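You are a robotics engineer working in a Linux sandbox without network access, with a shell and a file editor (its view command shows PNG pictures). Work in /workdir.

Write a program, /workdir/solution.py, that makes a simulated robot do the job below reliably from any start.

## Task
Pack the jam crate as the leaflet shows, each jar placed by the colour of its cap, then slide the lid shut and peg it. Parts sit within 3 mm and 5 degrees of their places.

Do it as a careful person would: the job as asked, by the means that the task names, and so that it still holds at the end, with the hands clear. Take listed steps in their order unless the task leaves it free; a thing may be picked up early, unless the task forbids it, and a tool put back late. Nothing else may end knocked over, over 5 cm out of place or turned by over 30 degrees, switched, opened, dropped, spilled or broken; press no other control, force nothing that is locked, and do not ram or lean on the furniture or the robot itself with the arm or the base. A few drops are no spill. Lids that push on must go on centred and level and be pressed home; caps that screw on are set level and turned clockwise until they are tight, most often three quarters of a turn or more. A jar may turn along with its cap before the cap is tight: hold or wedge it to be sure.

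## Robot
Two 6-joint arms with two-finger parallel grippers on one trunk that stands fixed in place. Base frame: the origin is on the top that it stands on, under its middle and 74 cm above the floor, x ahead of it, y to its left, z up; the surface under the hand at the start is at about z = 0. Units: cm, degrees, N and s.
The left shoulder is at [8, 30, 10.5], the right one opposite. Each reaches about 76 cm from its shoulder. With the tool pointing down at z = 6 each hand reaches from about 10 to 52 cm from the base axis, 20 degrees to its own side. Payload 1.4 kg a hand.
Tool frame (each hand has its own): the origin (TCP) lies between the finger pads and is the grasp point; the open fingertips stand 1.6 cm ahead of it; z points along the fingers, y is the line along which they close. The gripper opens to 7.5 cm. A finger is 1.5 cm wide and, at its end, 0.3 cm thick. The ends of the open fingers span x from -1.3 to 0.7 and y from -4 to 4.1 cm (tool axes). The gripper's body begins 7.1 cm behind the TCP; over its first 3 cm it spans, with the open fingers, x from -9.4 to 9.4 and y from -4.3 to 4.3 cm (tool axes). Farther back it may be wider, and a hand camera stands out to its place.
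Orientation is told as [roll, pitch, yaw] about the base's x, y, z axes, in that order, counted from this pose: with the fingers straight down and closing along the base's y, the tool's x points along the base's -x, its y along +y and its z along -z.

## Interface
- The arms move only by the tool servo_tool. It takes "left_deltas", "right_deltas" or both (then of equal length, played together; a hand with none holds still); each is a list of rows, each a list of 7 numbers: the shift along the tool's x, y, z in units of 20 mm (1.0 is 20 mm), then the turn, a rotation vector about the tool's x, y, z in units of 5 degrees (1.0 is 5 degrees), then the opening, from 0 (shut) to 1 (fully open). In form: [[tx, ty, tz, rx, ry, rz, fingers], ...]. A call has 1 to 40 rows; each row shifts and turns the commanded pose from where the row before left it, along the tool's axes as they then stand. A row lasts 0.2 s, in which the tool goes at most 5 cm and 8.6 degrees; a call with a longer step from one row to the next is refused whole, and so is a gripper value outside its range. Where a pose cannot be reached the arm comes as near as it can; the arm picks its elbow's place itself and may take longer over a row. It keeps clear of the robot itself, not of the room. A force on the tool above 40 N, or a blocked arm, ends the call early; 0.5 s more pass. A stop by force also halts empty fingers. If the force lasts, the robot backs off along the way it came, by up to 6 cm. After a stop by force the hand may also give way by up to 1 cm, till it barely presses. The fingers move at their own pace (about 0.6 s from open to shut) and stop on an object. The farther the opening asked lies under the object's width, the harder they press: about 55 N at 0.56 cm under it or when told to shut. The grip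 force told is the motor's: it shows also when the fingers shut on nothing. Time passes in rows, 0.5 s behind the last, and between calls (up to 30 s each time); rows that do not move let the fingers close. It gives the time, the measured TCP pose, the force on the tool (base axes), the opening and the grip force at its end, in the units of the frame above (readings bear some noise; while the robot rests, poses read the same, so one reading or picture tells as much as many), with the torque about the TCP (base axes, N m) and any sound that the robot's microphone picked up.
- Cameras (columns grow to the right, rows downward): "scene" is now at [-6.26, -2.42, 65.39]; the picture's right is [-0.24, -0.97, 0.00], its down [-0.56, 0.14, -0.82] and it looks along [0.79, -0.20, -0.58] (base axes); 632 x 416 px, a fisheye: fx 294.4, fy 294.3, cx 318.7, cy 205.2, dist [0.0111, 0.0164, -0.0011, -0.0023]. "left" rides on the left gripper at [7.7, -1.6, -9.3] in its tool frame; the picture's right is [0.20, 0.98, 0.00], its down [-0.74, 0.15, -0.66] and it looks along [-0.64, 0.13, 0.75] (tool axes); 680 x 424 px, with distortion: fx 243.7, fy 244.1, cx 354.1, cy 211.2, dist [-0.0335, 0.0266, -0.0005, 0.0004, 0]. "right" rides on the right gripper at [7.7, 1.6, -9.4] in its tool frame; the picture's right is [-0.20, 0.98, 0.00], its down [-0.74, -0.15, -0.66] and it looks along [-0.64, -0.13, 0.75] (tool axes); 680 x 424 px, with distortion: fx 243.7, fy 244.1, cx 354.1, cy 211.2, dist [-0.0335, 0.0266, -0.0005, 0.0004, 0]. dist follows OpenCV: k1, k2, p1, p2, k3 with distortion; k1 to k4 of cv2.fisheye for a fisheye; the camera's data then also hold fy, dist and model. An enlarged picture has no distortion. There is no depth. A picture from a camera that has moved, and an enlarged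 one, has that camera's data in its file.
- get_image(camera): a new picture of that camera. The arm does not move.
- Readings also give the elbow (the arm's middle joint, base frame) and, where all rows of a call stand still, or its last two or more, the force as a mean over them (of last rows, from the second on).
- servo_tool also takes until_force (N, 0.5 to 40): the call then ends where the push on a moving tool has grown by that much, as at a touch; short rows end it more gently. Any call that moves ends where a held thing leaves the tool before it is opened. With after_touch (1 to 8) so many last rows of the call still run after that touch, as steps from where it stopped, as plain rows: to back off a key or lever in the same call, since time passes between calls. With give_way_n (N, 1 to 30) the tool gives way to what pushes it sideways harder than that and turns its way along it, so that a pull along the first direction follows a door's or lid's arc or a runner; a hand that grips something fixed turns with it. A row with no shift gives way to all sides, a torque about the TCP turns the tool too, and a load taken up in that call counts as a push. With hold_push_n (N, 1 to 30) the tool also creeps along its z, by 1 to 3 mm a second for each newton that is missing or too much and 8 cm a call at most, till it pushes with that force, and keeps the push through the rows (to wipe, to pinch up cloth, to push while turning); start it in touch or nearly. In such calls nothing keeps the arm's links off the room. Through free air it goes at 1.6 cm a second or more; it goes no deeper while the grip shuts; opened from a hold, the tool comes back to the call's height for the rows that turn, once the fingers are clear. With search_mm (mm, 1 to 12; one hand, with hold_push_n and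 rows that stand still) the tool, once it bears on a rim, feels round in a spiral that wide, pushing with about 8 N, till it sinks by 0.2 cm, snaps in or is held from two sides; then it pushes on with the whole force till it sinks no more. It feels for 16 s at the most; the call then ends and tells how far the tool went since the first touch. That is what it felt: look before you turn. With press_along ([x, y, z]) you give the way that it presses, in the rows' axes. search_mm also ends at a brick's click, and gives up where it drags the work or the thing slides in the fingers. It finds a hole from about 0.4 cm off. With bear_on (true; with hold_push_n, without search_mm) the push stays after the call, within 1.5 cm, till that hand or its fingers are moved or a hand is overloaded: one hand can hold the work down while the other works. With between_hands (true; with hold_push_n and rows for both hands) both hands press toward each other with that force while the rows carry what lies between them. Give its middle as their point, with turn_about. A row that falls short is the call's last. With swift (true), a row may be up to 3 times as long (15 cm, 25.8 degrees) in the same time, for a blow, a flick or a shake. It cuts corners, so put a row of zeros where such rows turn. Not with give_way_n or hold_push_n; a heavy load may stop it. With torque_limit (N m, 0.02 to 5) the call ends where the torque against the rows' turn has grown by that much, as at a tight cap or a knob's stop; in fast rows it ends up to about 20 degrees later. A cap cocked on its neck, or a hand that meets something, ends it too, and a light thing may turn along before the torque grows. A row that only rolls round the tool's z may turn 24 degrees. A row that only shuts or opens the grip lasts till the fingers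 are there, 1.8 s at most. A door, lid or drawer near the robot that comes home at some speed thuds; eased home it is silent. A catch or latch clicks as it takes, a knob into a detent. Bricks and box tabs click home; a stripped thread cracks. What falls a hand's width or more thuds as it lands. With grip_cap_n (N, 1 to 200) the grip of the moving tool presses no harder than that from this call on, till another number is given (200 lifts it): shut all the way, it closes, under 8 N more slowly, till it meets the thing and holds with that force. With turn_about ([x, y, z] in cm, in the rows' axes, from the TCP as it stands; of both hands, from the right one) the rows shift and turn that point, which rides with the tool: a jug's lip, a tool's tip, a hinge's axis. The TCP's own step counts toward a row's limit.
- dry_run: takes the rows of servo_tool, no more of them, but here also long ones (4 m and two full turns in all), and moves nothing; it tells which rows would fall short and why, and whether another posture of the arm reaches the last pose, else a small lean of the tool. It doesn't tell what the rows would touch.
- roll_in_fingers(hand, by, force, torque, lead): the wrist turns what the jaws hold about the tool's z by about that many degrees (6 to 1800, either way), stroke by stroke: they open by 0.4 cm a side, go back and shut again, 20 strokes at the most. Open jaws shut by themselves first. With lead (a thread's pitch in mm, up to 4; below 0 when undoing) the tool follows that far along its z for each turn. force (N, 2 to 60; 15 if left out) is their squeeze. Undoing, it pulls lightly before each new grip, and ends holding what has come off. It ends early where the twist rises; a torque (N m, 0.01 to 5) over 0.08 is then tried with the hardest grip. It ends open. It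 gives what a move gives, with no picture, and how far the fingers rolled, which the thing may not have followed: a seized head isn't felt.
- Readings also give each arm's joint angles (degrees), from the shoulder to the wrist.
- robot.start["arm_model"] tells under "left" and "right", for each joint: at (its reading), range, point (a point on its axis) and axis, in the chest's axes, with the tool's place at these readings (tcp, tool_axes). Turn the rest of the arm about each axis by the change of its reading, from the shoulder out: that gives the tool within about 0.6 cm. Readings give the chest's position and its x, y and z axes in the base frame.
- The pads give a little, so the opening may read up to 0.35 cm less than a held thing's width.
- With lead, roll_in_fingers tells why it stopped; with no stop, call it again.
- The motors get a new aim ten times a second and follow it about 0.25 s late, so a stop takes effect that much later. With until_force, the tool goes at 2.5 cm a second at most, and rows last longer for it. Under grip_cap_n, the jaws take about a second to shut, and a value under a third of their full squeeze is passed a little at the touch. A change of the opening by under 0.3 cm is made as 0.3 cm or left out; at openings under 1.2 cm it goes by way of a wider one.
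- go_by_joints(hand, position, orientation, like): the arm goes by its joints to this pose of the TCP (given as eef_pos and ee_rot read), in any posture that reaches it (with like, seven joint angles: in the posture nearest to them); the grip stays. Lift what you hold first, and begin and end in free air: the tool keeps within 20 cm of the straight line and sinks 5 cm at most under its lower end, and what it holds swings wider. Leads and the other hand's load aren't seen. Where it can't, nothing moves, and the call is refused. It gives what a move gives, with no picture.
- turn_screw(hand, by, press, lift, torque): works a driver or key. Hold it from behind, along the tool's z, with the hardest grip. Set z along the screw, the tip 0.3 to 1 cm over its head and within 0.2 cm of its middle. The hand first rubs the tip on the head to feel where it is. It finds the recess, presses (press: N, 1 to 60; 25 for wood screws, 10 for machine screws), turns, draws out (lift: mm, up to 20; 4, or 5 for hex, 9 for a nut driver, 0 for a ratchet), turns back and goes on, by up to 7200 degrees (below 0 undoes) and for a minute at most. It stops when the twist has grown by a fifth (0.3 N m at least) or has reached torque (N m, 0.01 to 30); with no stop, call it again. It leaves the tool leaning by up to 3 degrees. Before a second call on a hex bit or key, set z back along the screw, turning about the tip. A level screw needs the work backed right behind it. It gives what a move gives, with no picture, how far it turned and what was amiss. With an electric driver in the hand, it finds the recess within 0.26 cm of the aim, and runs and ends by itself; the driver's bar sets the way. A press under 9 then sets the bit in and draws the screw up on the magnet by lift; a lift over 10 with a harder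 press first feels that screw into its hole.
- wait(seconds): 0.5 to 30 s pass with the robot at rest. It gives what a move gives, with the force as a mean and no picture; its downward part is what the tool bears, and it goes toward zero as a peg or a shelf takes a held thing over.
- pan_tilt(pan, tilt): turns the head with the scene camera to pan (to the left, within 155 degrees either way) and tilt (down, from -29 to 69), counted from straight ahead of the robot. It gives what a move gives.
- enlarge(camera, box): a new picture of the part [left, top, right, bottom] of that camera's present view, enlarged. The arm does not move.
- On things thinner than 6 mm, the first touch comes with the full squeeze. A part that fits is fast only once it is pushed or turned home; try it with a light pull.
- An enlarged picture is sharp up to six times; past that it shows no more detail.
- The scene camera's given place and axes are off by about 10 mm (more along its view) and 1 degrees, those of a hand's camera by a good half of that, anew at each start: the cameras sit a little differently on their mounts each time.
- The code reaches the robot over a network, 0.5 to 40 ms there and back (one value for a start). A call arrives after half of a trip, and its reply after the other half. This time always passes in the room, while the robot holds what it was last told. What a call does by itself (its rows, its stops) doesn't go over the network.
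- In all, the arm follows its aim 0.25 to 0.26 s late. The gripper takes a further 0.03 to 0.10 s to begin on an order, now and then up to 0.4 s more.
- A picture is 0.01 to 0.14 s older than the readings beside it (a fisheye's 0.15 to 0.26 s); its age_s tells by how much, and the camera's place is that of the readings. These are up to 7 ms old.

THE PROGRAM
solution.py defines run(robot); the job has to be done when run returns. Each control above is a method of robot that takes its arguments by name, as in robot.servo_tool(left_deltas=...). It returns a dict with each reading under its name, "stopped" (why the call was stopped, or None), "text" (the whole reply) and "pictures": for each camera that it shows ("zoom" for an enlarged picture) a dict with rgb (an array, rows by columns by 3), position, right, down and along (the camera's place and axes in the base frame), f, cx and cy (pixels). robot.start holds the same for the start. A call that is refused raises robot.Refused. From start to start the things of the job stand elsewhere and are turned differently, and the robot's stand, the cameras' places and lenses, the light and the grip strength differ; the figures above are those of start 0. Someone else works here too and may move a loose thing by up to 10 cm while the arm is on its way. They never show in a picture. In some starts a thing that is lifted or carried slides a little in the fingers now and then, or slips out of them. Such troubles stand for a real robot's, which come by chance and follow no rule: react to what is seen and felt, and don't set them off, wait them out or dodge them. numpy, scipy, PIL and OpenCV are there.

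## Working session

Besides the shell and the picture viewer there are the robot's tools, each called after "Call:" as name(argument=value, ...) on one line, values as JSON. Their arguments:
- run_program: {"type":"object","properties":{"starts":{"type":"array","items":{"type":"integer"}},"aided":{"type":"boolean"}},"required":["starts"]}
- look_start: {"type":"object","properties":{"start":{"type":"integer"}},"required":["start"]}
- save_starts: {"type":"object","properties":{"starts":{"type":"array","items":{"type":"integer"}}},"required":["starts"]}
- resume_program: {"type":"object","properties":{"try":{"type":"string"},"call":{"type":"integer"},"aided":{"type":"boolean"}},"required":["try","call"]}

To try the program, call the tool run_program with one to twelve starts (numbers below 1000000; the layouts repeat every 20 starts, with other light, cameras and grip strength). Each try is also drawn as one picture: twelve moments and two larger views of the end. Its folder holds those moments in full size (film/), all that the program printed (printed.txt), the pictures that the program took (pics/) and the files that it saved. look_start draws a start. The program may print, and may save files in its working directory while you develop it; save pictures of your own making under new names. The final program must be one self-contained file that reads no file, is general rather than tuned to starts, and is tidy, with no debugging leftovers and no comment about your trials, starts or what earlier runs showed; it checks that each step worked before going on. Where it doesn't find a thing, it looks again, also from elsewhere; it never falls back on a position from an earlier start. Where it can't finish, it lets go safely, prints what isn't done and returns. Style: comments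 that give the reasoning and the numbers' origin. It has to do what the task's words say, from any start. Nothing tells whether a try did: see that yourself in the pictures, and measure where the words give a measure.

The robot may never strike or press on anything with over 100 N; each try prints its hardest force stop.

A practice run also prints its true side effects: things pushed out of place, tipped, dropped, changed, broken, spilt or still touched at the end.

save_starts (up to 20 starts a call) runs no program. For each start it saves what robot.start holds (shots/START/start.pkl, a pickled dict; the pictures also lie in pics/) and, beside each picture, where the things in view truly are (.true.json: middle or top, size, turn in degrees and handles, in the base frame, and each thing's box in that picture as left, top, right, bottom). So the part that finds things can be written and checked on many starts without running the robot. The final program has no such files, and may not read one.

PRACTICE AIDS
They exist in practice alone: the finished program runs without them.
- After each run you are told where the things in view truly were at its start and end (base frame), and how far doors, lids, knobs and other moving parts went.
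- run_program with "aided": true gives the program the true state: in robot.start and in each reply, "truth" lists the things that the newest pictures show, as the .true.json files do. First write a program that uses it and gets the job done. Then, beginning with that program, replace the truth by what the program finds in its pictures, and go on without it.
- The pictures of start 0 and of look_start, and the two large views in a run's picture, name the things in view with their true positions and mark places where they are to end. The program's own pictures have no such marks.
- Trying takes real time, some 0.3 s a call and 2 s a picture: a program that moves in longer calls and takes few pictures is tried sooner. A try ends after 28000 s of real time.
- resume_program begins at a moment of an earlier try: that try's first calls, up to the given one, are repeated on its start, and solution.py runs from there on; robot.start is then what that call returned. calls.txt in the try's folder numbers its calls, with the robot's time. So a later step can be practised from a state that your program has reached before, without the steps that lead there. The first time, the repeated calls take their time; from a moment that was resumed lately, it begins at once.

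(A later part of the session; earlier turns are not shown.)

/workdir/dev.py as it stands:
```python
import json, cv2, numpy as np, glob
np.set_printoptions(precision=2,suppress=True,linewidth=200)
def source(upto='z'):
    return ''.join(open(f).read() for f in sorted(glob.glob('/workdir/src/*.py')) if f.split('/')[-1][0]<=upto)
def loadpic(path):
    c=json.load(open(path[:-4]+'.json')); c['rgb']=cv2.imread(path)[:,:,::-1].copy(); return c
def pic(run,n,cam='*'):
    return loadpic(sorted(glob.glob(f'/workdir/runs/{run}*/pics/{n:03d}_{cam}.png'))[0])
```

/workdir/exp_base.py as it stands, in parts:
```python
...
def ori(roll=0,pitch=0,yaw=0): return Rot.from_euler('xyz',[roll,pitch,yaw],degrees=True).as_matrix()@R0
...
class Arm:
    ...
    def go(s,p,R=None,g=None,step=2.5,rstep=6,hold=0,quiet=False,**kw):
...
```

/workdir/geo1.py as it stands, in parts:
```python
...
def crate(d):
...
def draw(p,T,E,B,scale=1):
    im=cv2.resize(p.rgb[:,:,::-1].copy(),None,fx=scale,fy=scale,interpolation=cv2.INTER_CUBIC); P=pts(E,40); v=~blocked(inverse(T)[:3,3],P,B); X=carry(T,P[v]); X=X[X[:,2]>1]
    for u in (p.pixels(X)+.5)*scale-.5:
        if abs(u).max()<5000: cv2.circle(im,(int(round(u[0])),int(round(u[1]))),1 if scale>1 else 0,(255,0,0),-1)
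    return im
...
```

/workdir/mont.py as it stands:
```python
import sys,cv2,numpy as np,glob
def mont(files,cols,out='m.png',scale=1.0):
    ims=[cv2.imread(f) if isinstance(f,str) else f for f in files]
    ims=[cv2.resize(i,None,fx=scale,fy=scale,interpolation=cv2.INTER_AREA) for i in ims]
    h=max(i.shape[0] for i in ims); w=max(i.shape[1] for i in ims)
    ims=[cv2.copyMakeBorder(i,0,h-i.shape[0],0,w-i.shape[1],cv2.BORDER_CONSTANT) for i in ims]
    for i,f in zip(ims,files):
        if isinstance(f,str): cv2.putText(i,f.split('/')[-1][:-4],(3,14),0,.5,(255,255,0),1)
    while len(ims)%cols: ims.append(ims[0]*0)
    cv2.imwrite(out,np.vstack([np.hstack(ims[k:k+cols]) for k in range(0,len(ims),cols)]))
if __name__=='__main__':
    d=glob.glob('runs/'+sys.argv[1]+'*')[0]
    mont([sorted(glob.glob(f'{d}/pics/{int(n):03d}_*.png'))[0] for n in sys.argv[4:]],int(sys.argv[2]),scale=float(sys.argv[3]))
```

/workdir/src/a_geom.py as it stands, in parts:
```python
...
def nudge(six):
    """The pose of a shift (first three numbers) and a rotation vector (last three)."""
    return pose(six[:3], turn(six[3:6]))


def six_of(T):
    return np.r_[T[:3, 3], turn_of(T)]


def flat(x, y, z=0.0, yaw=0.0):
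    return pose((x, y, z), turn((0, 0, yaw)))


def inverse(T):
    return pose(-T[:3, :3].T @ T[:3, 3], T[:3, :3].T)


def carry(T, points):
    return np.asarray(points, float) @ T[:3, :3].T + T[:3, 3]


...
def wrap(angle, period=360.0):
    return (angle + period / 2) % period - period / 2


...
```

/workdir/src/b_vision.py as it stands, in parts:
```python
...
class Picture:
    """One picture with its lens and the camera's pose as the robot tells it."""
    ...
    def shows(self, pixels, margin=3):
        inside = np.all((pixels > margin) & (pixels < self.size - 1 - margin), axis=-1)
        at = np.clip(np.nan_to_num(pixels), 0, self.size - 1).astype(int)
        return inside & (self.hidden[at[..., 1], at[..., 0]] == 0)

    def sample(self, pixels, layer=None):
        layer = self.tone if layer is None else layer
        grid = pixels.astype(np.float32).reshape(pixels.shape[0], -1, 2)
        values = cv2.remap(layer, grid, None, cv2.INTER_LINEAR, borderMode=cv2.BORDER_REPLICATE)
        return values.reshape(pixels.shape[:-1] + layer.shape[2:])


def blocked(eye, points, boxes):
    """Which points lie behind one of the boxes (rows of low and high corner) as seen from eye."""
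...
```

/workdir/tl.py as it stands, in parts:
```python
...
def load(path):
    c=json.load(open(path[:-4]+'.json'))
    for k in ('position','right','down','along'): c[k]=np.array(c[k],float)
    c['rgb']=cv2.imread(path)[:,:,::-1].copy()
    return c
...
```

View /workdir/m.png

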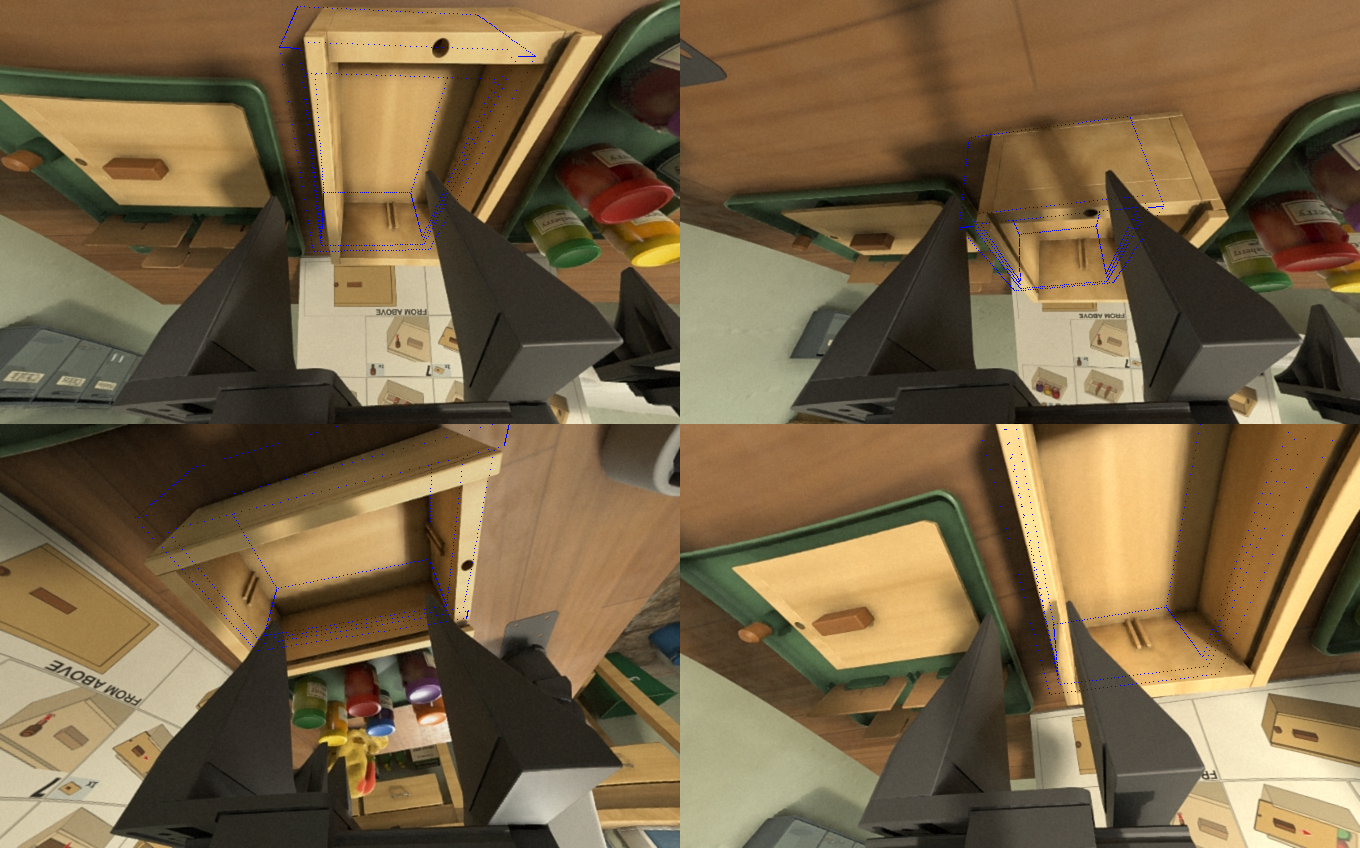

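```bash
cd /workdir; cat >> src/b_vision.py <<'EOF'


class Shape:
    """A rigid thing as straight edges, plus the boxes that hide edges behind them."""

    def __init__(self, edges, boxes=()):
        self.edges = np.array(edges, float).reshape(-1, 2, 3)
        self.boxes = np.array(boxes, float).reshape(-1, 2, 3)

    def samples(self, picture, T, spacing, screens=()):
        """Points about spacing px apart on the edges that show, with their directions and edge numbers.

        screens are other things that may stand in front, as (shape, pose in the camera) pairs.
        """
        eye = inverse(T)[:3, 3]
        span = self.edges[:, 1] - self.edges[:, 0]
        size = np.linalg.norm(span, axis=1)
        counts = np.maximum(2, (size / 0.04).astype(int))
        number = np.repeat(np.arange(len(size)), counts)
        share = np.concatenate([(np.arange(n) + 0.5) / n for n in counts])
        points = self.edges[number, 0] + span[number] * share[:, None]
        seen = carry(T, points)
        pixels = picture.pixels(seen)
        step = np.linalg.norm(np.diff(pixels, axis=0, prepend=pixels[:1]), axis=1)
        step[np.diff(number, prepend=-1) != 0] = 0
        cell = np.cumsum(np.minimum(step, spacing)) // spacing
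        keep = (np.diff(cell, prepend=0) > 0) & (seen[:, 2] > 1.5) & picture.shows(pixels)
        points, number, seen = points[keep], number[keep], seen[keep]
        keep = ~blocked(eye, points, self.boxes)
        for shape, S in screens:
            back = inverse(S)
            keep &= ~blocked(back[:3, 3], carry(back, seen), shape.boxes)
        return points[keep], (span / size[:, None])[number[keep]], number[keep]


def outline(picture, T, points, directions):
    """The pixels of edge points and the edges' unit normals there."""
    pixels = picture.pixels(carry(T, points))
    along = picture.pixels(carry(T, points + 0.02 * directions)) - pixels
    along /= np.linalg.norm(along, axis=-1, keepdims=True) + 1e-9
    return pixels, np.stack([-along[..., 1], along[..., 0]], -1)


def crossings(picture, pixels, normals, reach):
    """The edges met within reach px along each normal: their offsets and strengths (0 where none)."""
    steps = np.arange(-np.ceil(reach) - 2, np.ceil(reach) + 2.1, 0.5)
    along = np.stack([normals[:, 1], -normals[:, 0]], -1)
    line = pixels[:, None] + steps[None, :, None] * normals[:, None]
    # Five lines side by side average out the grain and weaken edges that run another way.
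    profile = sum(picture.sample(line + side * along[:, None]) for side in (-3, -1.5, 0, 1.5, 3)) / 5
    slope = np.sqrt(((profile[:, 2:] - profile[:, :-2]) ** 2).mean(-1))
    before, here, after = slope[:, :-2], slope[:, 1:-1], slope[:, 2:]
    peak = (here > before) & (here >= after) & (here > FAINT_EDGE) & picture.shows(line[:, 2:-2], 1)
    offsets = steps[2:-2] + 0.25 * (before - after) / np.minimum(before - 2 * here + after, -1e-9) * peak
    return offsets, here * peak


FAINT_EDGE = 0.012  # change of log brightness per px: about twice the cameras' grain after averaging
CLEAR_EDGE = 0.05


class Sight:
    """One shape in one picture; place(x) gives its pose in the camera for the unknowns x."""

    def __init__(self, picture, shape, place, screens=None, spacing=5.0):
        self.picture, self.shape, self.place, self.spacing = picture, shape, place, spacing
        self.screens = screens or (lambda x: ())

    def samples(self, x, spacing=None):
        return self.shape.samples(self.picture, self.place(x), spacing or self.spacing, self.screens(x))


def refine(sights, x, spread, reaches=(8, 5, 3, 2), mean=None):
    """Pull the shapes' edges onto the pictures' edges. spread is the covariance of x about mean.

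    Returns x, its covariance, and for each sight the share of its edge points that found an edge
    and how many there were.
    """
    x = np.array(x, float)
    mean = np.zeros(len(x)) if mean is None else mean
    prior = np.linalg.inv(spread)
    stiffness, support = prior, []
    for reach in reaches:
        found, support = [], []
        for sight in sights:
            points, directions, number = sight.samples(x)
            if len(points) == 0:
                support.append((0.0, 0))
                continue
            pixels, normals = outline(sight.picture, sight.place(x), points, directions)
            slopes = np.stack([((sight.picture.pixels(carry(sight.place(x + 1e-3 * e), points)) - pixels)
                                * normals).sum(1) / 1e-3 for e in np.eye(len(x))], 1)
            offsets, strengths = crossings(sight.picture, pixels, normals, reach)
            # The points of one edge share its error (bevel, shadow), so long edges are weighted down.
            weight = 1 / np.sqrt(1 + np.bincount(number)[number] / 4)
            found.append((slopes, offsets, np.minimum(strengths / CLEAR_EDGE, 1.5), weight))
            support.append(len(found) - 1)
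        move = np.zeros(len(x))
        hits = []
        for width in (0.6 * reach, 0.45 * reach, 0.35 * reach, 0.35 * reach):
            stiffness, pull, hits = prior.copy(), prior @ (mean - x), []
            for slopes, offsets, strengths, weight in found:
                off = offsets - (slopes @ move)[:, None]
                liking = strengths * np.exp(-0.5 * (off / width) ** 2)
                best = liking.argmax(1)
                rows = np.arange(len(best))
                trust = weight * np.minimum(liking[rows, best], 1) / max(0.5, 0.5 * width) ** 2
                stiffness += slopes.T @ (slopes * trust[:, None])
                pull += slopes.T @ (trust * offsets[rows, best])
                hits.append((float(np.minimum(2 * liking[rows, best], 1).mean()), len(best)))
            move = np.linalg.solve(stiffness, pull)
        x += move
        support = [s if isinstance(s, tuple) else hits[s] for s in support]
    return x, np.linalg.inv(stiffness), support


def nearness(picture, width):
    """For each of 12 edge directions, a map that is 1 on such edges and fades over width px."""
    if not hasattr(picture, "distances"):
        dx = cv2.Sobel(picture.tone, cv2.CV_32F, 1, 0, scale=1 / 8)
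        dy = cv2.Sobel(picture.tone, cv2.CV_32F, 0, 1, scale=1 / 8)
        strongest = (dx * dx + dy * dy).argmax(-1)[..., None]
        dx, dy = (cv2.GaussianBlur(np.take_along_axis(d, strongest, -1)[..., 0], (0, 0), 0.7) for d in (dx, dy))
        lines = cv2.Canny((dx * 2000).astype(np.int16), (dy * 2000).astype(np.int16),
                          2000 * 1.3 * FAINT_EDGE, 2000 * 2.5 * FAINT_EDGE, L2gradient=True) > 0
        lines &= picture.hidden == 0
        angle = np.degrees(np.arctan2(dy, dx))
        picture.distances = np.stack([
            cv2.distanceTransform((~(lines & (np.abs(wrap(angle - 15 * k, 180)) < 14))).astype(np.uint8),
                                  cv2.DIST_L2, 3) for k in range(12)])
    return 1 / (1 + (picture.distances / width) ** 2)


def search(sight, spread, tries=3000, keep=6, mean=None, seed=0):
    """Find a shape whose place is known only roughly: sift random guesses, then refine the best few."""
    random = np.random.default_rng(seed)
    mean = np.zeros(len(spread)) if mean is None else mean
    root = np.linalg.cholesky(spread)
    picture = sight.picture
    points, directions, _ = sight.samples(mean, 6)
    if len(points) < 8:
        return mean, spread, (0.0, 0)
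    thin = slice(None, None, 1 + len(points) // 130)
    points, directions = points[thin], directions[thin]
    # The pose is linear enough in the unknowns to shift the points by their slopes.
    middle = carry(sight.place(mean), points)
    slopes = np.stack([(carry(sight.place(mean + 1e-2 * e), points) - middle) / 1e-2 for e in root.T])
    _, normals = outline(picture, sight.place(mean), points, directions)
    way = np.round(np.degrees(np.arctan2(normals[:, 1], normals[:, 0])) / 15).astype(int) % 12
    base = picture.pixels(middle)
    wobble = np.sqrt(sum((((picture.pixels(middle + 0.1 * s) - base) * normals).sum(1) / 0.1) ** 2 for s in slopes))
    wobble = max(float(np.median(wobble)), 2.0)

    def scores(guesses, width):
        pixels = picture.pixels(middle + np.tensordot(guesses, slopes, 1))
        at = np.clip(pixels + 0.5, 0, picture.size - 1).astype(int)
        near = np.where(picture.shows(pixels), 1 / (1 + (picture.distances[way, at[..., 1], at[..., 0]] / width) ** 2), 0.3)
        return near.mean(1) - 0.002 * (guesses**2).sum(1)

    nearness(picture, 1)
    guesses = 1.2 * random.standard_normal((tries, len(mean)))
    width = max(wobble / 3, 2.0)
    guesses = guesses[np.argsort(-scores(guesses, width))[:60]]
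    for stride in (0.5, 0.4, 0.3, 0.22, 0.16, 0.12, 0.09, 0.06, 0.04):
        width = max(0.6 * stride * wobble, 1.5)
        offspring = guesses[:, None] + stride * random.standard_normal((len(guesses), 40, len(mean))) * \
            random.uniform(0.2, 1, (len(guesses), 40, 1))
        offspring[:, 0] = guesses
        marks = scores(offspring.reshape(-1, len(mean)), width).reshape(len(guesses), -1)
        guesses = offspring[np.arange(len(guesses)), marks.argmax(1)]
        guesses = guesses[np.argsort(-marks.max(1))[:max(keep, int(0.78 * len(guesses)))]]
    results = []
    for guess in guesses[:keep]:
        x, covariance, (support,) = refine([sight], mean + root @ guess, spread, (7, 5, 3, 2), mean)
        oddness = (x - mean) @ np.linalg.solve(spread, x - mean)
        results.append((support[0] * min(1, support[1] / (0.7 * len(points) * thin.step)) - 0.002 * oddness,
                        x, covariance, support))
    return max(results, key=lambda result: result[0])[1:]
EOF
cat > geo2.py <<'EOF'
from geo1 import *
import time
C=flat(27.9,1.6,0,176); E,B=crate(D); S=Shape(E,B); out=[]
def hide(p):
    a=cv2.GaussianBlur(p.rgb,(0,0),1.5).astype(float); m=((a.max(2)-a.min(2))<0.25*a.max(2))&(a.max(2)<110); m[:150]=0
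    p.hidden=cv2.dilate(cv2.morphologyEx(m.astype(np.uint8),cv2.MORPH_OPEN,np.ones((3,3))),np.ones((9,9)))
for n in (12,16,22,26):
    p=Picture(pic('004',n)); hide(p); t=time.time()
    place=lambda x: inverse(p.told@nudge(x))@C
    x,cov,sup=search(Sight(p,S,place),np.diag([1.5]*3+[3.]*3)**2)
    print(n,x,np.sqrt(np.diag(cov)),sup,time.time()-t)
    out.append(draw(p,place(x),E,B))
mont(out,2)
EOF
python3 geo2.py
```

```text
12 [-0.39  0.52  1.76  3.58 -4.29 -1.3 ] [0.03 0.02 0.01 0.04 0.06 0.06] (0.8459000111495559, 675) 0.36287355422973633
16 [-0.55  0.6   1.57  2.36 -3.64 -2.97] [0.04 0.02 0.02 0.05 0.1  0.08] (0.6196289000296828, 391) 0.2533144950866699
22 [-0.55 -0.67  0.2   4.34  0.02  3.55] [0.05 0.02 0.01 0.05 0.09 0.06] (0.8098601467663427, 567) 0.30063295364379883
26 [-0.41  0.02  1.35  3.62 -2.85  0.65] [0.02 0.04 0.03 0.07 0.05 0.06] (0.822552840202575, 593) 0.2978947162628174
```

View /workdir/m.png

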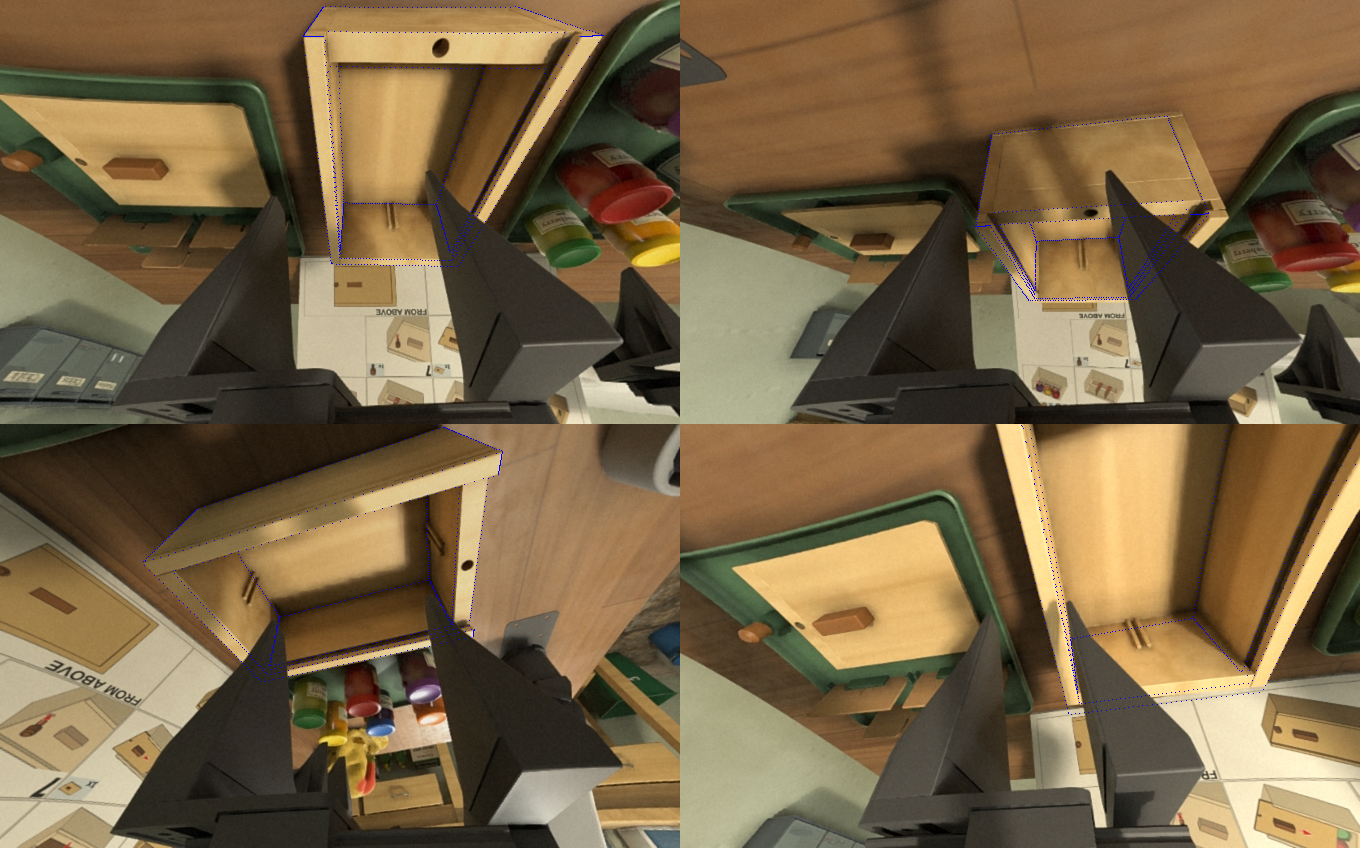

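```bash
cd /workdir; cat > dimfit.py <<'EOF'
from geo1 import *
def hide(p,zoom=False):
    a=cv2.GaussianBlur(p.rgb,(0,0),1.5).astype(float); m=((a.max(2)-a.min(2))<0.3*a.max(2))&(a.max(2)<110)
    if not zoom: m[:150]=0
    p.hidden=cv2.dilate(cv2.morphologyEx(m.astype(np.uint8),cv2.MORPH_OPEN,np.ones((3,3))),np.ones((9,9)))
def dimfit(groups,model,D,free,reaches=(6,4,3,2,2)):
    """groups: list of [pictures, T(object in first camera)]"""
    D=dict(D); n=len(free)
    for reach in reaches:
        rows=[];rhs=[];ws=[]
        E,B=model(D); S=Shape(E,B)
        dE=[(model({**D,k:D[k]+1e-3})[0]-E)/1e-3 for k in free]
        for g,(pics,T0) in enumerate(groups):
            for p in pics:
                rel=inverse(p.told)@pics[0].told; T=rel@T0; z=max(1,p.focus[0]/400)
                P,Dr,num=S.samples(p,T,5)
                if len(P)==0: continue
                sh=np.linalg.norm(P-E[num,0],axis=1)/np.linalg.norm(E[num,1]-E[num,0],axis=1)
                u,nr=outline(p,T,P,Dr); off,st=crossings(p,u,nr,reach*z)
                like=np.minimum(st/.05,1.5)*np.exp(-.5*(off/(.5*reach*z))**2); b=like.argmax(1); r=np.arange(len(b))
                J=np.zeros((len(P),n+6*len(groups)))
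                for i in range(n): J[:,i]=((p.pixels(carry(T,P+1e-3*(dE[i][num,0]*(1-sh[:,None])+dE[i][num,1]*sh[:,None])))-u)*nr).sum(1)/1e-3
                for i in range(6): J[:,n+6*g+i]=((p.pixels(carry(rel@nudge(1e-3*np.eye(6)[i])@T0,P))-u)*nr).sum(1)/1e-3
                rows.append(J/z**.5); rhs.append(off[r,b]/z**.5); ws.append(np.minimum(like[r,b],1))
        J=np.vstack(rows); y=np.concatenate(rhs); w=np.concatenate(ws); x=np.zeros(J.shape[1]); ww=w
        for k in range(6):
            H=J.T@(J*ww[:,None])+np.eye(len(x))*1; x=np.linalg.solve(H,J.T@(ww*y)); res=y-J@x; ww=w/(1+(res/max(.5,reach/4))**2)**2
        for i,k in enumerate(free): D[k]+=x[i]
        for g,G in enumerate(groups): G[1]=nudge(x[n+6*g:n+6*g+6])@G[1]
    sd=np.sqrt(np.diag(np.linalg.inv(H)))
    print({k:(round(float(D[k]),3),round(float(sd[i]),3)) for i,k in enumerate(free)},'rms',np.sqrt((ww*res**2).sum()/ww.sum()))
    return D
if __name__=='__main__':
    C=flat(27.9,1.6,0,176); D.update(xa=-9.3,xb=9.0,ze=7.9,zf=.6,zl=8.4); groups=[]
    E,B=crate(D)
    for ns in ((12,13,14),(22,23,24)):
        ps=[Picture(pic('004',n)) for n in ns]
        for i,p in enumerate(ps): hide(p,i>0)
        place=lambda x: inverse(ps[0].told@nudge(x))@C
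        x,cov,sup=search(Sight(ps[0],Shape(E,B),place),np.diag([1.5]*3+[3.]*3)**2); groups.append([ps,place(x)]); print(x,sup)
    D=dimfit(groups,crate,D,'H wi xa xb ze zf zl W'.split(),(8,6,4,3,2,2,2))
    E,B=crate(D)
    mont([draw(p,inverse(p.told)@ps[0].told@T,E,B) for ps,T in groups for p in ps[1:]],2)
    for ps,T in groups: print(six_of(inverse(ps[0].told)@C@inverse(T)))
    import pickle; pickle.dump([T for ps,T in groups],open('g.pkl','wb'))
EOF
python3 dimfit.py
```

```text
[-0.43  0.47  1.78  3.55 -4.23 -1.21] (0.8633183375396524, 653)
[-0.44 -0.7   0.25  4.35 -0.3   3.33] (0.888349389258039, 549)
{'H': (8.884, 0.031), 'wi': (6.076, 0.005), 'xa': (-9.1, 0.008), 'xb': (9.098, 0.003), 'ze': (7.768, 0.031), 'zf': (0.54, 0.028), 'zl': (8.286, 0.032), 'W': (7.05, 0.005)} rms 0.22871335368872528
[-0.51  0.42  1.82  3.62 -4.16 -1.1 ]
[-0.57 -0.77  0.29  4.42 -0.01  3.4 ]
```

View /workdir/m.png

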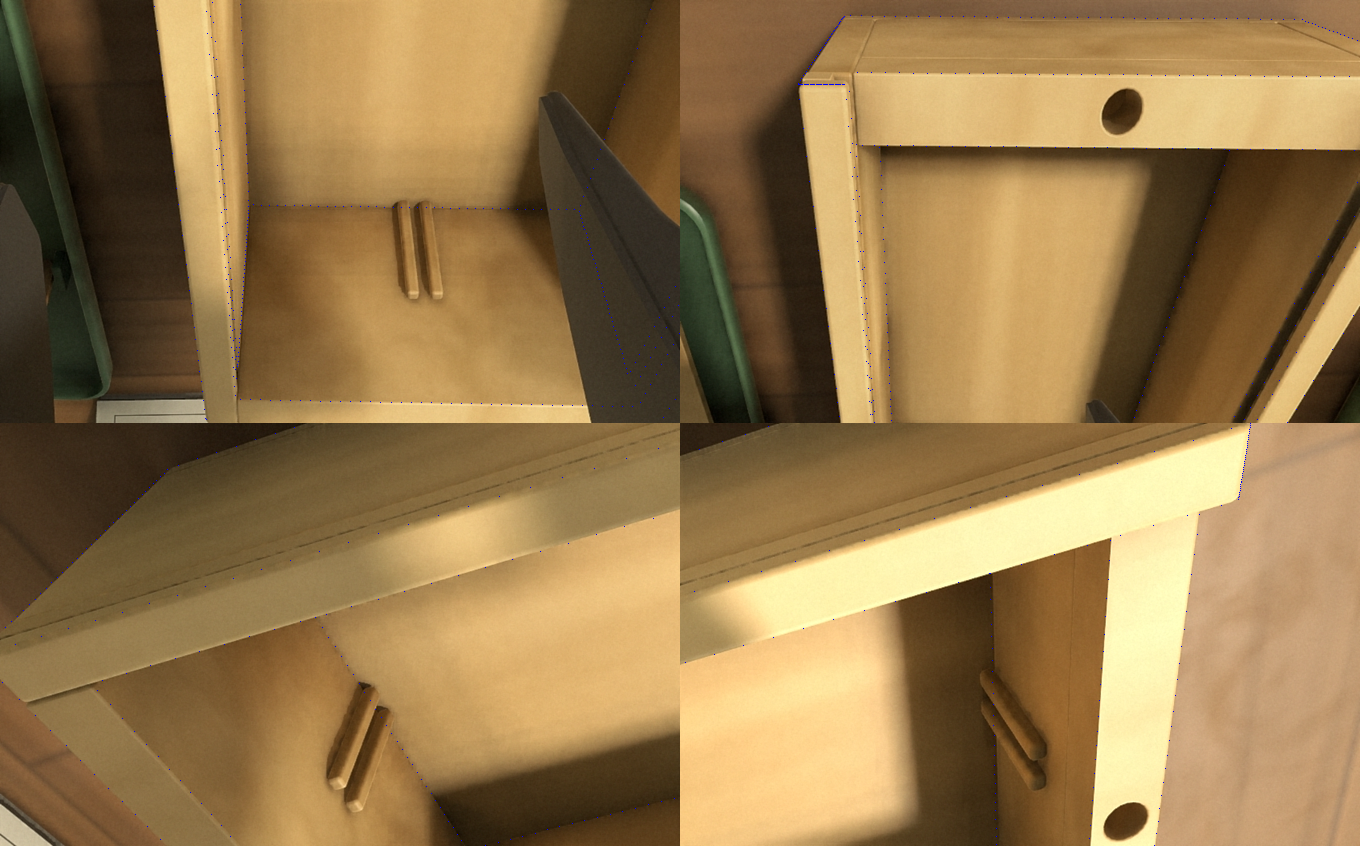

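```bash
cd /workdir
cat exp_base.py > solution.py; cat >> solution.py <<'EOF'
LOG=[]
def shot(robot,cam):
    r=robot.get_image(camera=cam); LOG.append(r); return r
def zoom(robot,cam,u,v,half):
    u=np.clip(u,half*1.6,680-half*1.6); v=np.clip(v,half,424-half)
    LOG.append(robot.enlarge(camera=cam,box=[int(u-half*1.6),int(v-half),int(u+half*1.6),int(v+half)]))
def run(robot):
    a=Arm(robot,'right'); b=Arm(robot,'left')
    robot.pan_tilt(pan=0,tilt=58)
    a.go([33,-28,16],ori(pitch=-10),quiet=True); b.go([33,30,16],ori(pitch=-10),quiet=True)
    b.go([22,36,16],ori(pitch=-10),quiet=True)
    a.go([20,-14,16],ori(pitch=-10,yaw=20),quiet=True)
    a.go([22,-1,16],ori(pitch=-10,yaw=10),quiet=True)
    shot(robot,'right'); zoom(robot,'right',392,215,35)
    a.go([11,0.5,12],ori(pitch=-30,yaw=0),quiet=True)
    shot(robot,'right'); zoom(robot,'right',490,180,50);zoom(robot,'right',330,180,50)
    rng=np.random.default_rng(1)
    for p,l,y in [([16,0,15],20,0),([20,-3,17],10,30),([24,-3,17],15,60),([26,-2,14],5,90),([30,-4,18],25,100),([24,2,18],20,45),([18,2,16],5,-20),([22,0,20],25,10),([28,-3,16],10,130),([26,-5,15],0,70),([22,-1,16],10,10)]:
        a.go(p,ori(pitch=-l,yaw=y),quiet=True,hold=1); shot(robot,'right')
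    a.go([22,-22,16],ori(pitch=-10),quiet=True)
    a.go([27,-22,11],ori(pitch=-0),quiet=True,hold=1); shot(robot,'right'); zoom(robot,'right',250,130,90); zoom(robot,'right',480,110,90)
    a.go([36,-19,10],ori(pitch=-15),quiet=True,hold=1); shot(robot,'right'); zoom(robot,'right',350,150,70)
    a.go([41,-25,11],ori(pitch=-15),quiet=True,hold=1); shot(robot,'right'); zoom(robot,'right',350,150,90)
    a.go([30,-34,16],ori(pitch=-10),quiet=True)
    b.go([20,18,16],ori(pitch=-10,yaw=-20),quiet=True)
    for p,l,y in [([16,3,15],20,0),([20,6,17],10,-30),([24,6,17],15,-60),([26,5,14],5,-90),([30,7,18],25,-100),([24,1,18],20,-45),([18,1,16],5,20),([22,3,20],25,-10),([28,6,16],10,-130),([26,8,15],0,-70)]:
        b.go(p,ori(pitch=-l,yaw=y),quiet=True,hold=1); shot(robot,'left')
    b.go([17,20,14],ori(pitch=-20),quiet=True)
    b.go([17,21,10],ori(pitch=-35),quiet=True,hold=1); shot(robot,'left'); zoom(robot,'left',330,150,80)
    b.go([17,21,14],ori(pitch=-20),quiet=True)
    b.go([25,24,12],ori(pitch=-10),quiet=True,hold=1); shot(robot,'left')
    shot(robot,'scene')
    pickle.dump([robot.start]+LOG,open('log.pkl','wb'))
EOF
```

```text
(no output)
```

Call:
run_program(starts=[3,19])

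```text
start 3: the program ran to its end; ended at 82 s after 75 calls; force stops 0; side effects: none; picture: runs/005_start3/film.png
truly, at the start (base frame, cm): jam crate middle [27.9, 1.6, 4.5], turned 176.0 degrees; long divider middle [44.2, -26.2, 3.0], turned -94.0 degrees; short divider middle [39.2, -19.0, 3.0], turned -94.0 degrees; short divider middle [38.2, -32.6, 3.0], turned -94.0 degrees; strawberry jam jar middle [31.9, 22.1, 3.8], turned -123.0 degrees; quince jam jar middle [40.3, 31.2, 3.8], turned -109.0 degrees; plum jam jar middle [23.1, 21.7, 3.8], turned -95.0 degrees; gooseberry jam jar middle [40.7, 22.5, 3.8], turned -81.0 degrees; apricot jam jar middle [22.7, 30.5, 3.8], turned -67.0 degrees; blueberry jam jar middle [31.5, 30.9, 3.8], turned -53.0 degrees; sliding lid middle [28.4, -22.8, 3.0], turned -94.0 degrees; lid peg middle [27.0, -35.7, 2.3], turned -94.0 degrees; green tray middle [31.7, 26.5, 0.8], turned -88.0 degrees; green tray middle [33.7, -25.4, 1.1], turned -94.0 degrees; yellow t-shirt middle [43.7, 53.6, 3.4], its own corners (two of the hem, then the upper outer ends) [[43.7, 46.7, 0.2], [43.7, 52.4, 0.1], [53.0, 56.5, 0.1], [35.5, 47.7, 0.5]], the middle of its top edge [44.2, 62.7, 0.2], 21% lying open; jam crate leaflet middle [59.5, 7.2, 13.3], turned -90.0 degrees
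truly, at the end (base frame, cm): jam crate middle [27.9, 1.6, 4.5], turned 176.0 degrees; long divider middle [44.2, -26.2, 3.0], turned -94.0 degrees; short divider middle [39.2, -19.0, 3.0], turned -94.0 degrees; short divider middle [38.2, -32.6, 3.0], turned -94.0 degrees; strawberry jam jar middle [31.9, 22.1, 3.8], turned -123.0 degrees; quince jam jar middle [40.3, 31.2, 3.8], turned -109.0 degrees; plum jam jar middle [23.1, 21.7, 3.8], turned -95.0 degrees; gooseberry jam jar middle [40.7, 22.5, 3.8], turned -81.0 degrees; apricot jam jar middle [22.7, 30.5, 3.8], turned -67.0 degrees; blueberry jam jar middle [31.5, 30.9, 3.8], turned -53.0 degrees; sliding lid middle [28.4, -22.8, 3.0], turned -94.0 degrees; lid peg middle [27.0, -35.7, 2.3], turned -94.0 degrees; green tray middle [31.7, 26.5, 0.8], turned -88.0 degrees; green tray middle [33.7, -25.4, 1.1], turned -94.0 degrees; yellow t-shirt middle [43.7, 53.6, 3.4], its own corners (two of the hem, then the upper outer ends) [[43.7, 46.7, 0.2], [43.7, 52.4, 0.1], [53.0, 56.5, 0.1], [35.5, 47.7, 0.5]], the middle of its top edge [44.2, 62.7, 0.2], 21% lying open; jam crate leaflet middle [59.5, 7.2, 13.3], turned -90.0 degrees

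start 19: the program ran to its end; ended at 82 s after 75 calls; force stops 0; side effects: none; picture: runs/005_start19/film.png
truly, at the start (base frame, cm): jam crate middle [28.3, 2.0, 4.5], turned 177.0 degrees; long divider middle [44.0, -25.0, 3.0], turned -90.0 degrees; short divider middle [38.5, -18.2, 3.0], turned -90.0 degrees; short divider middle [38.5, -31.8, 3.0], turned -90.0 degrees; strawberry jam jar middle [33.9, 21.7, 3.8], turned -127.0 degrees; quince jam jar middle [42.9, 30.3, 3.8], turned -113.0 degrees; plum jam jar middle [25.1, 22.0, 3.8], turned -99.0 degrees; gooseberry jam jar middle [42.7, 21.5, 3.8], turned -85.0 degrees; apricot jam jar middle [25.3, 30.8, 3.8], turned -71.0 degrees; blueberry jam jar middle [34.1, 30.5, 3.8], turned -57.0 degrees; sliding lid middle [28.0, -22.8, 3.0], turned -90.0 degrees; lid peg middle [27.5, -35.8, 2.3], turned -90.0 degrees; green tray middle [34.0, 26.1, 0.8], turned -92.0 degrees; green tray middle [33.5, -25.0, 1.1], turned -90.0 degrees; yellow t-shirt middle [43.7, 53.6, 3.4], its own corners (two of the hem, then the upper outer ends) [[43.7, 46.7, 0.2], [43.7, 52.4, 0.1], [53.0, 56.5, 0.1], [35.5, 47.7, 0.5]], the middle of its top edge [44.2, 62.7, 0.2], 21% lying open; jam crate leaflet middle [60.0, -2.3, 13.3], turned -91.0 degrees
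truly, at the end (base frame, cm): jam crate middle [28.3, 2.0, 4.5], turned 177.0 degrees; long divider middle [44.0, -25.0, 3.0], turned -90.0 degrees; short divider middle [38.5, -18.2, 3.0], turned -90.0 degrees; short divider middle [38.5, -31.8, 3.0], turned -90.0 degrees; strawberry jam jar middle [33.9, 21.7, 3.8], turned -127.0 degrees; quince jam jar middle [42.9, 30.3, 3.8], turned -113.0 degrees; plum jam jar middle [25.1, 22.0, 3.8], turned -99.0 degrees; gooseberry jam jar middle [42.7, 21.5, 3.8], turned -85.0 degrees; apricot jam jar middle [25.3, 30.8, 3.8], turned -71.0 degrees; blueberry jam jar middle [34.1, 30.5, 3.8], turned -57.0 degrees; sliding lid middle [28.0, -22.8, 3.0], turned -90.0 degrees; lid peg middle [27.5, -35.8, 2.3], turned -90.0 degrees; green tray middle [34.0, 26.1, 0.8], turned -92.0 degrees; green tray middle [33.5, -25.0, 1.1], turned -90.0 degrees; yellow t-shirt middle [43.7, 53.6, 3.4], its own corners (two of the hem, then the upper outer ends) [[43.7, 46.7, 0.2], [43.7, 52.4, 0.1], [53.0, 56.5, 0.1], [35.5, 47.7, 0.5]], the middle of its top edge [44.2, 62.7, 0.2], 21% lying open; jam crate leaflet middle [60.0, -2.3, 13.3], turned -91.0 degrees
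```

```bash
cd /workdir; d=$(ls -d runs/* | tail -1); ls $d;  ls $d/pics/*.png | xargs -n1 basename | tr '\n' ' '; ls runs; df -h . | tail -1
```

```text
calls.txt
film
film.png
log.pkl
pics
printed.txt
solution.py
000_left.png 000_right.png 000_scene.png 008_right.png 009_zoom.png 012_right.png 013_zoom.png 014_zoom.png 016_right.png 018_right.png 021_right.png 023_right.png 025_right.png 028_right.png 030_right.png 032_right.png 035_right.png 037_right.png 040_right.png 043_right.png 044_zoom.png 045_zoom.png 048_right.png 049_zoom.png 051_right.png 052_zoom.png 057_left.png 059_left.png 062_left.png 064_left.png 066_left.png 069_left.png 071_left.png 074_left.png 076_left.png 079_left.png 082_left.png 083_zoom.png 087_left.png 088_scene.png 002_start0
003_start0
004_start3
005_start19
005_start3
/dev/vda        252G  1.6G   80G   2% /
```

```bash
cd /workdir; python3 mont.py 005_start3 2 1 9 13 44 45 49 52 83 87
```

```text
(no output)
```

View /workdir/m.png

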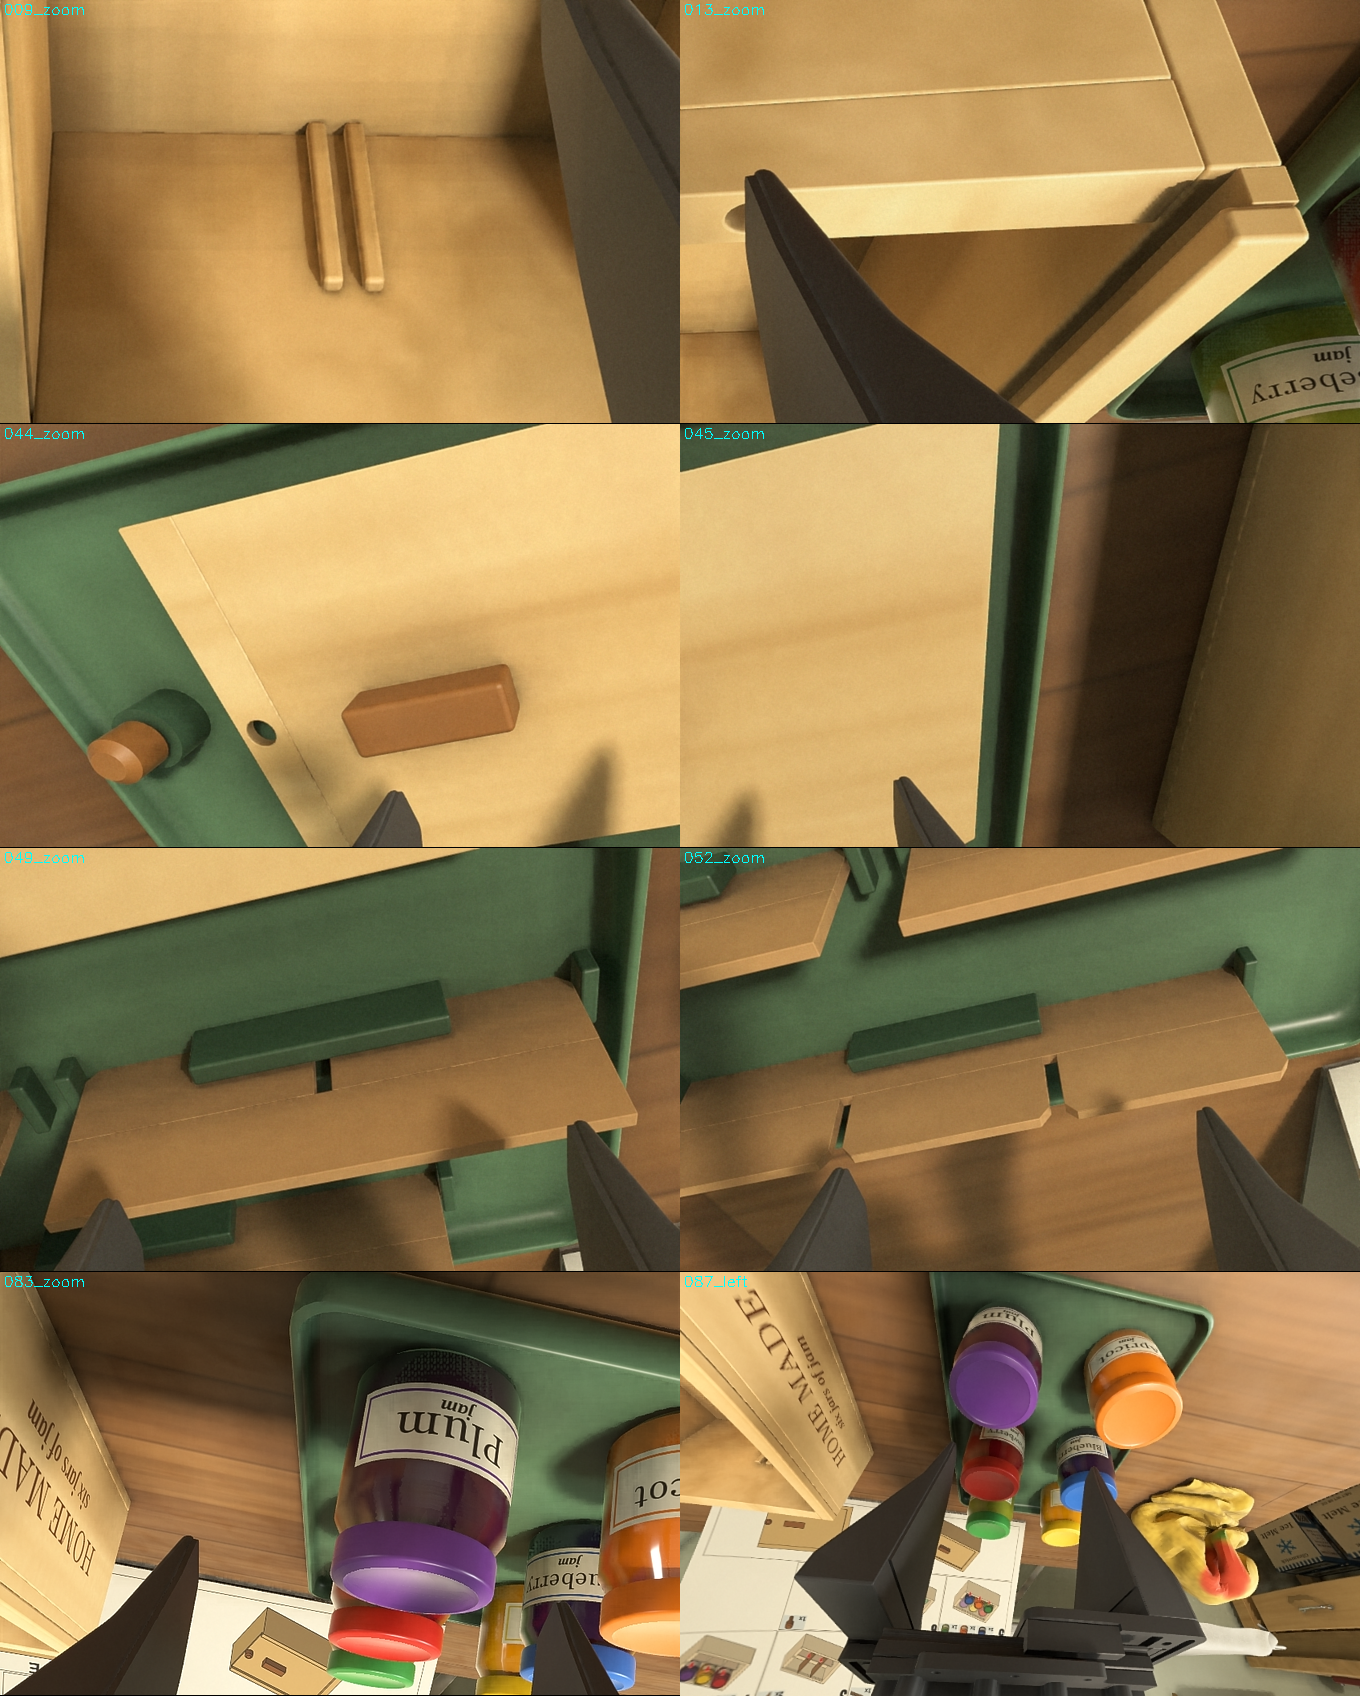

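```bash
cd /workdir; cat > geo3.py <<'EOF'
from dimfit import *
import pickle,sys
D.update(H=8.97,wi=6.06,xa=-9.1,xb=9.1,ze=7.8,zf=.6,zl=8.4); E,B=crate(D); S=Shape(E,B)
def rect(p,T,o,ex,ey,w,h,res=50,grid=1.0):
    u,v=np.meshgrid(np.arange(0,w,1/res),np.arange(0,h,1/res)); P=np.array(o)+u[...,None]*np.array(ex)+v[...,None]*np.array(ey)
    im=cv2.remap(p.rgb[:,:,::-1].copy(),p.pixels(carry(T,P)).astype(np.float32),None,cv2.INTER_CUBIC)
    for a in np.arange(0,w,grid):
        for b in np.arange(0,h,grid): cv2.drawMarker(im,(int(round(a*res)),int(round(b*res))),(255,0,0),cv2.MARKER_CROSS,5)
    return im
if __name__=='__main__':
  res={}
  for run,C in (('005_start3',flat(27.9,1.6,0,176)),('005_start19',flat(28.3,2.0,0,177))):
    log=pickle.load(open(f'runs/{run}/log.pkl','rb')); res[run]=[]
    for i,r in enumerate(log[1:-1],1):
        cam=list(r['pictures'])[0]
        if cam=='zoom' or abs(r[cam+'_eef_pos'][1])>12: continue
        p=Picture(r['pictures'][cam]); hide(p)
        place=lambda x: inverse(p.told@nudge(x))@C
        x,cov,sup=max((search(Sight(p,S,place),np.diag([1.2]*3+[3.]*3)**2,seed=s) for s in range(3)),key=lambda t:t[2][0])
        print(run,i,cam,np.array(r[cam+'_joint angles'])[[0,1,3,4,5,6]].round(),x,round(sup[0],2),sup[1])
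        res[run].append((i,cam,place(x),cov,sup))
  pickle.dump(res,open('fits.pkl','wb'))
EOF
python3 geo3.py | cut -c10-
```

```text
Traceback (most recent call last):
  File "/workdir/geo3.py", line 16, in <module>
    if cam=='zoom' or abs(r[cam+'_eef_pos'][1])>12: continue
                          ~^^^^^^^^^^^^^^^^
KeyError: 'right_eef_pos'
```

```bash
cd /workdir; python3 - <<'EOF'
import pickle
log=pickle.load(open('runs/005_start3/log.pkl','rb'))
for r in log[1:3]: print({k:v for k,v in r.items() if k!='pictures'})
EOF
```

```text
{'stopped': None, 'text': 'taken', 'taken': ''}
{'stopped': None, 'text': '6.03 times; it has an f, cx and cy of its own', '6.03 times; it has an f, cx and cy of its own': ''}
```

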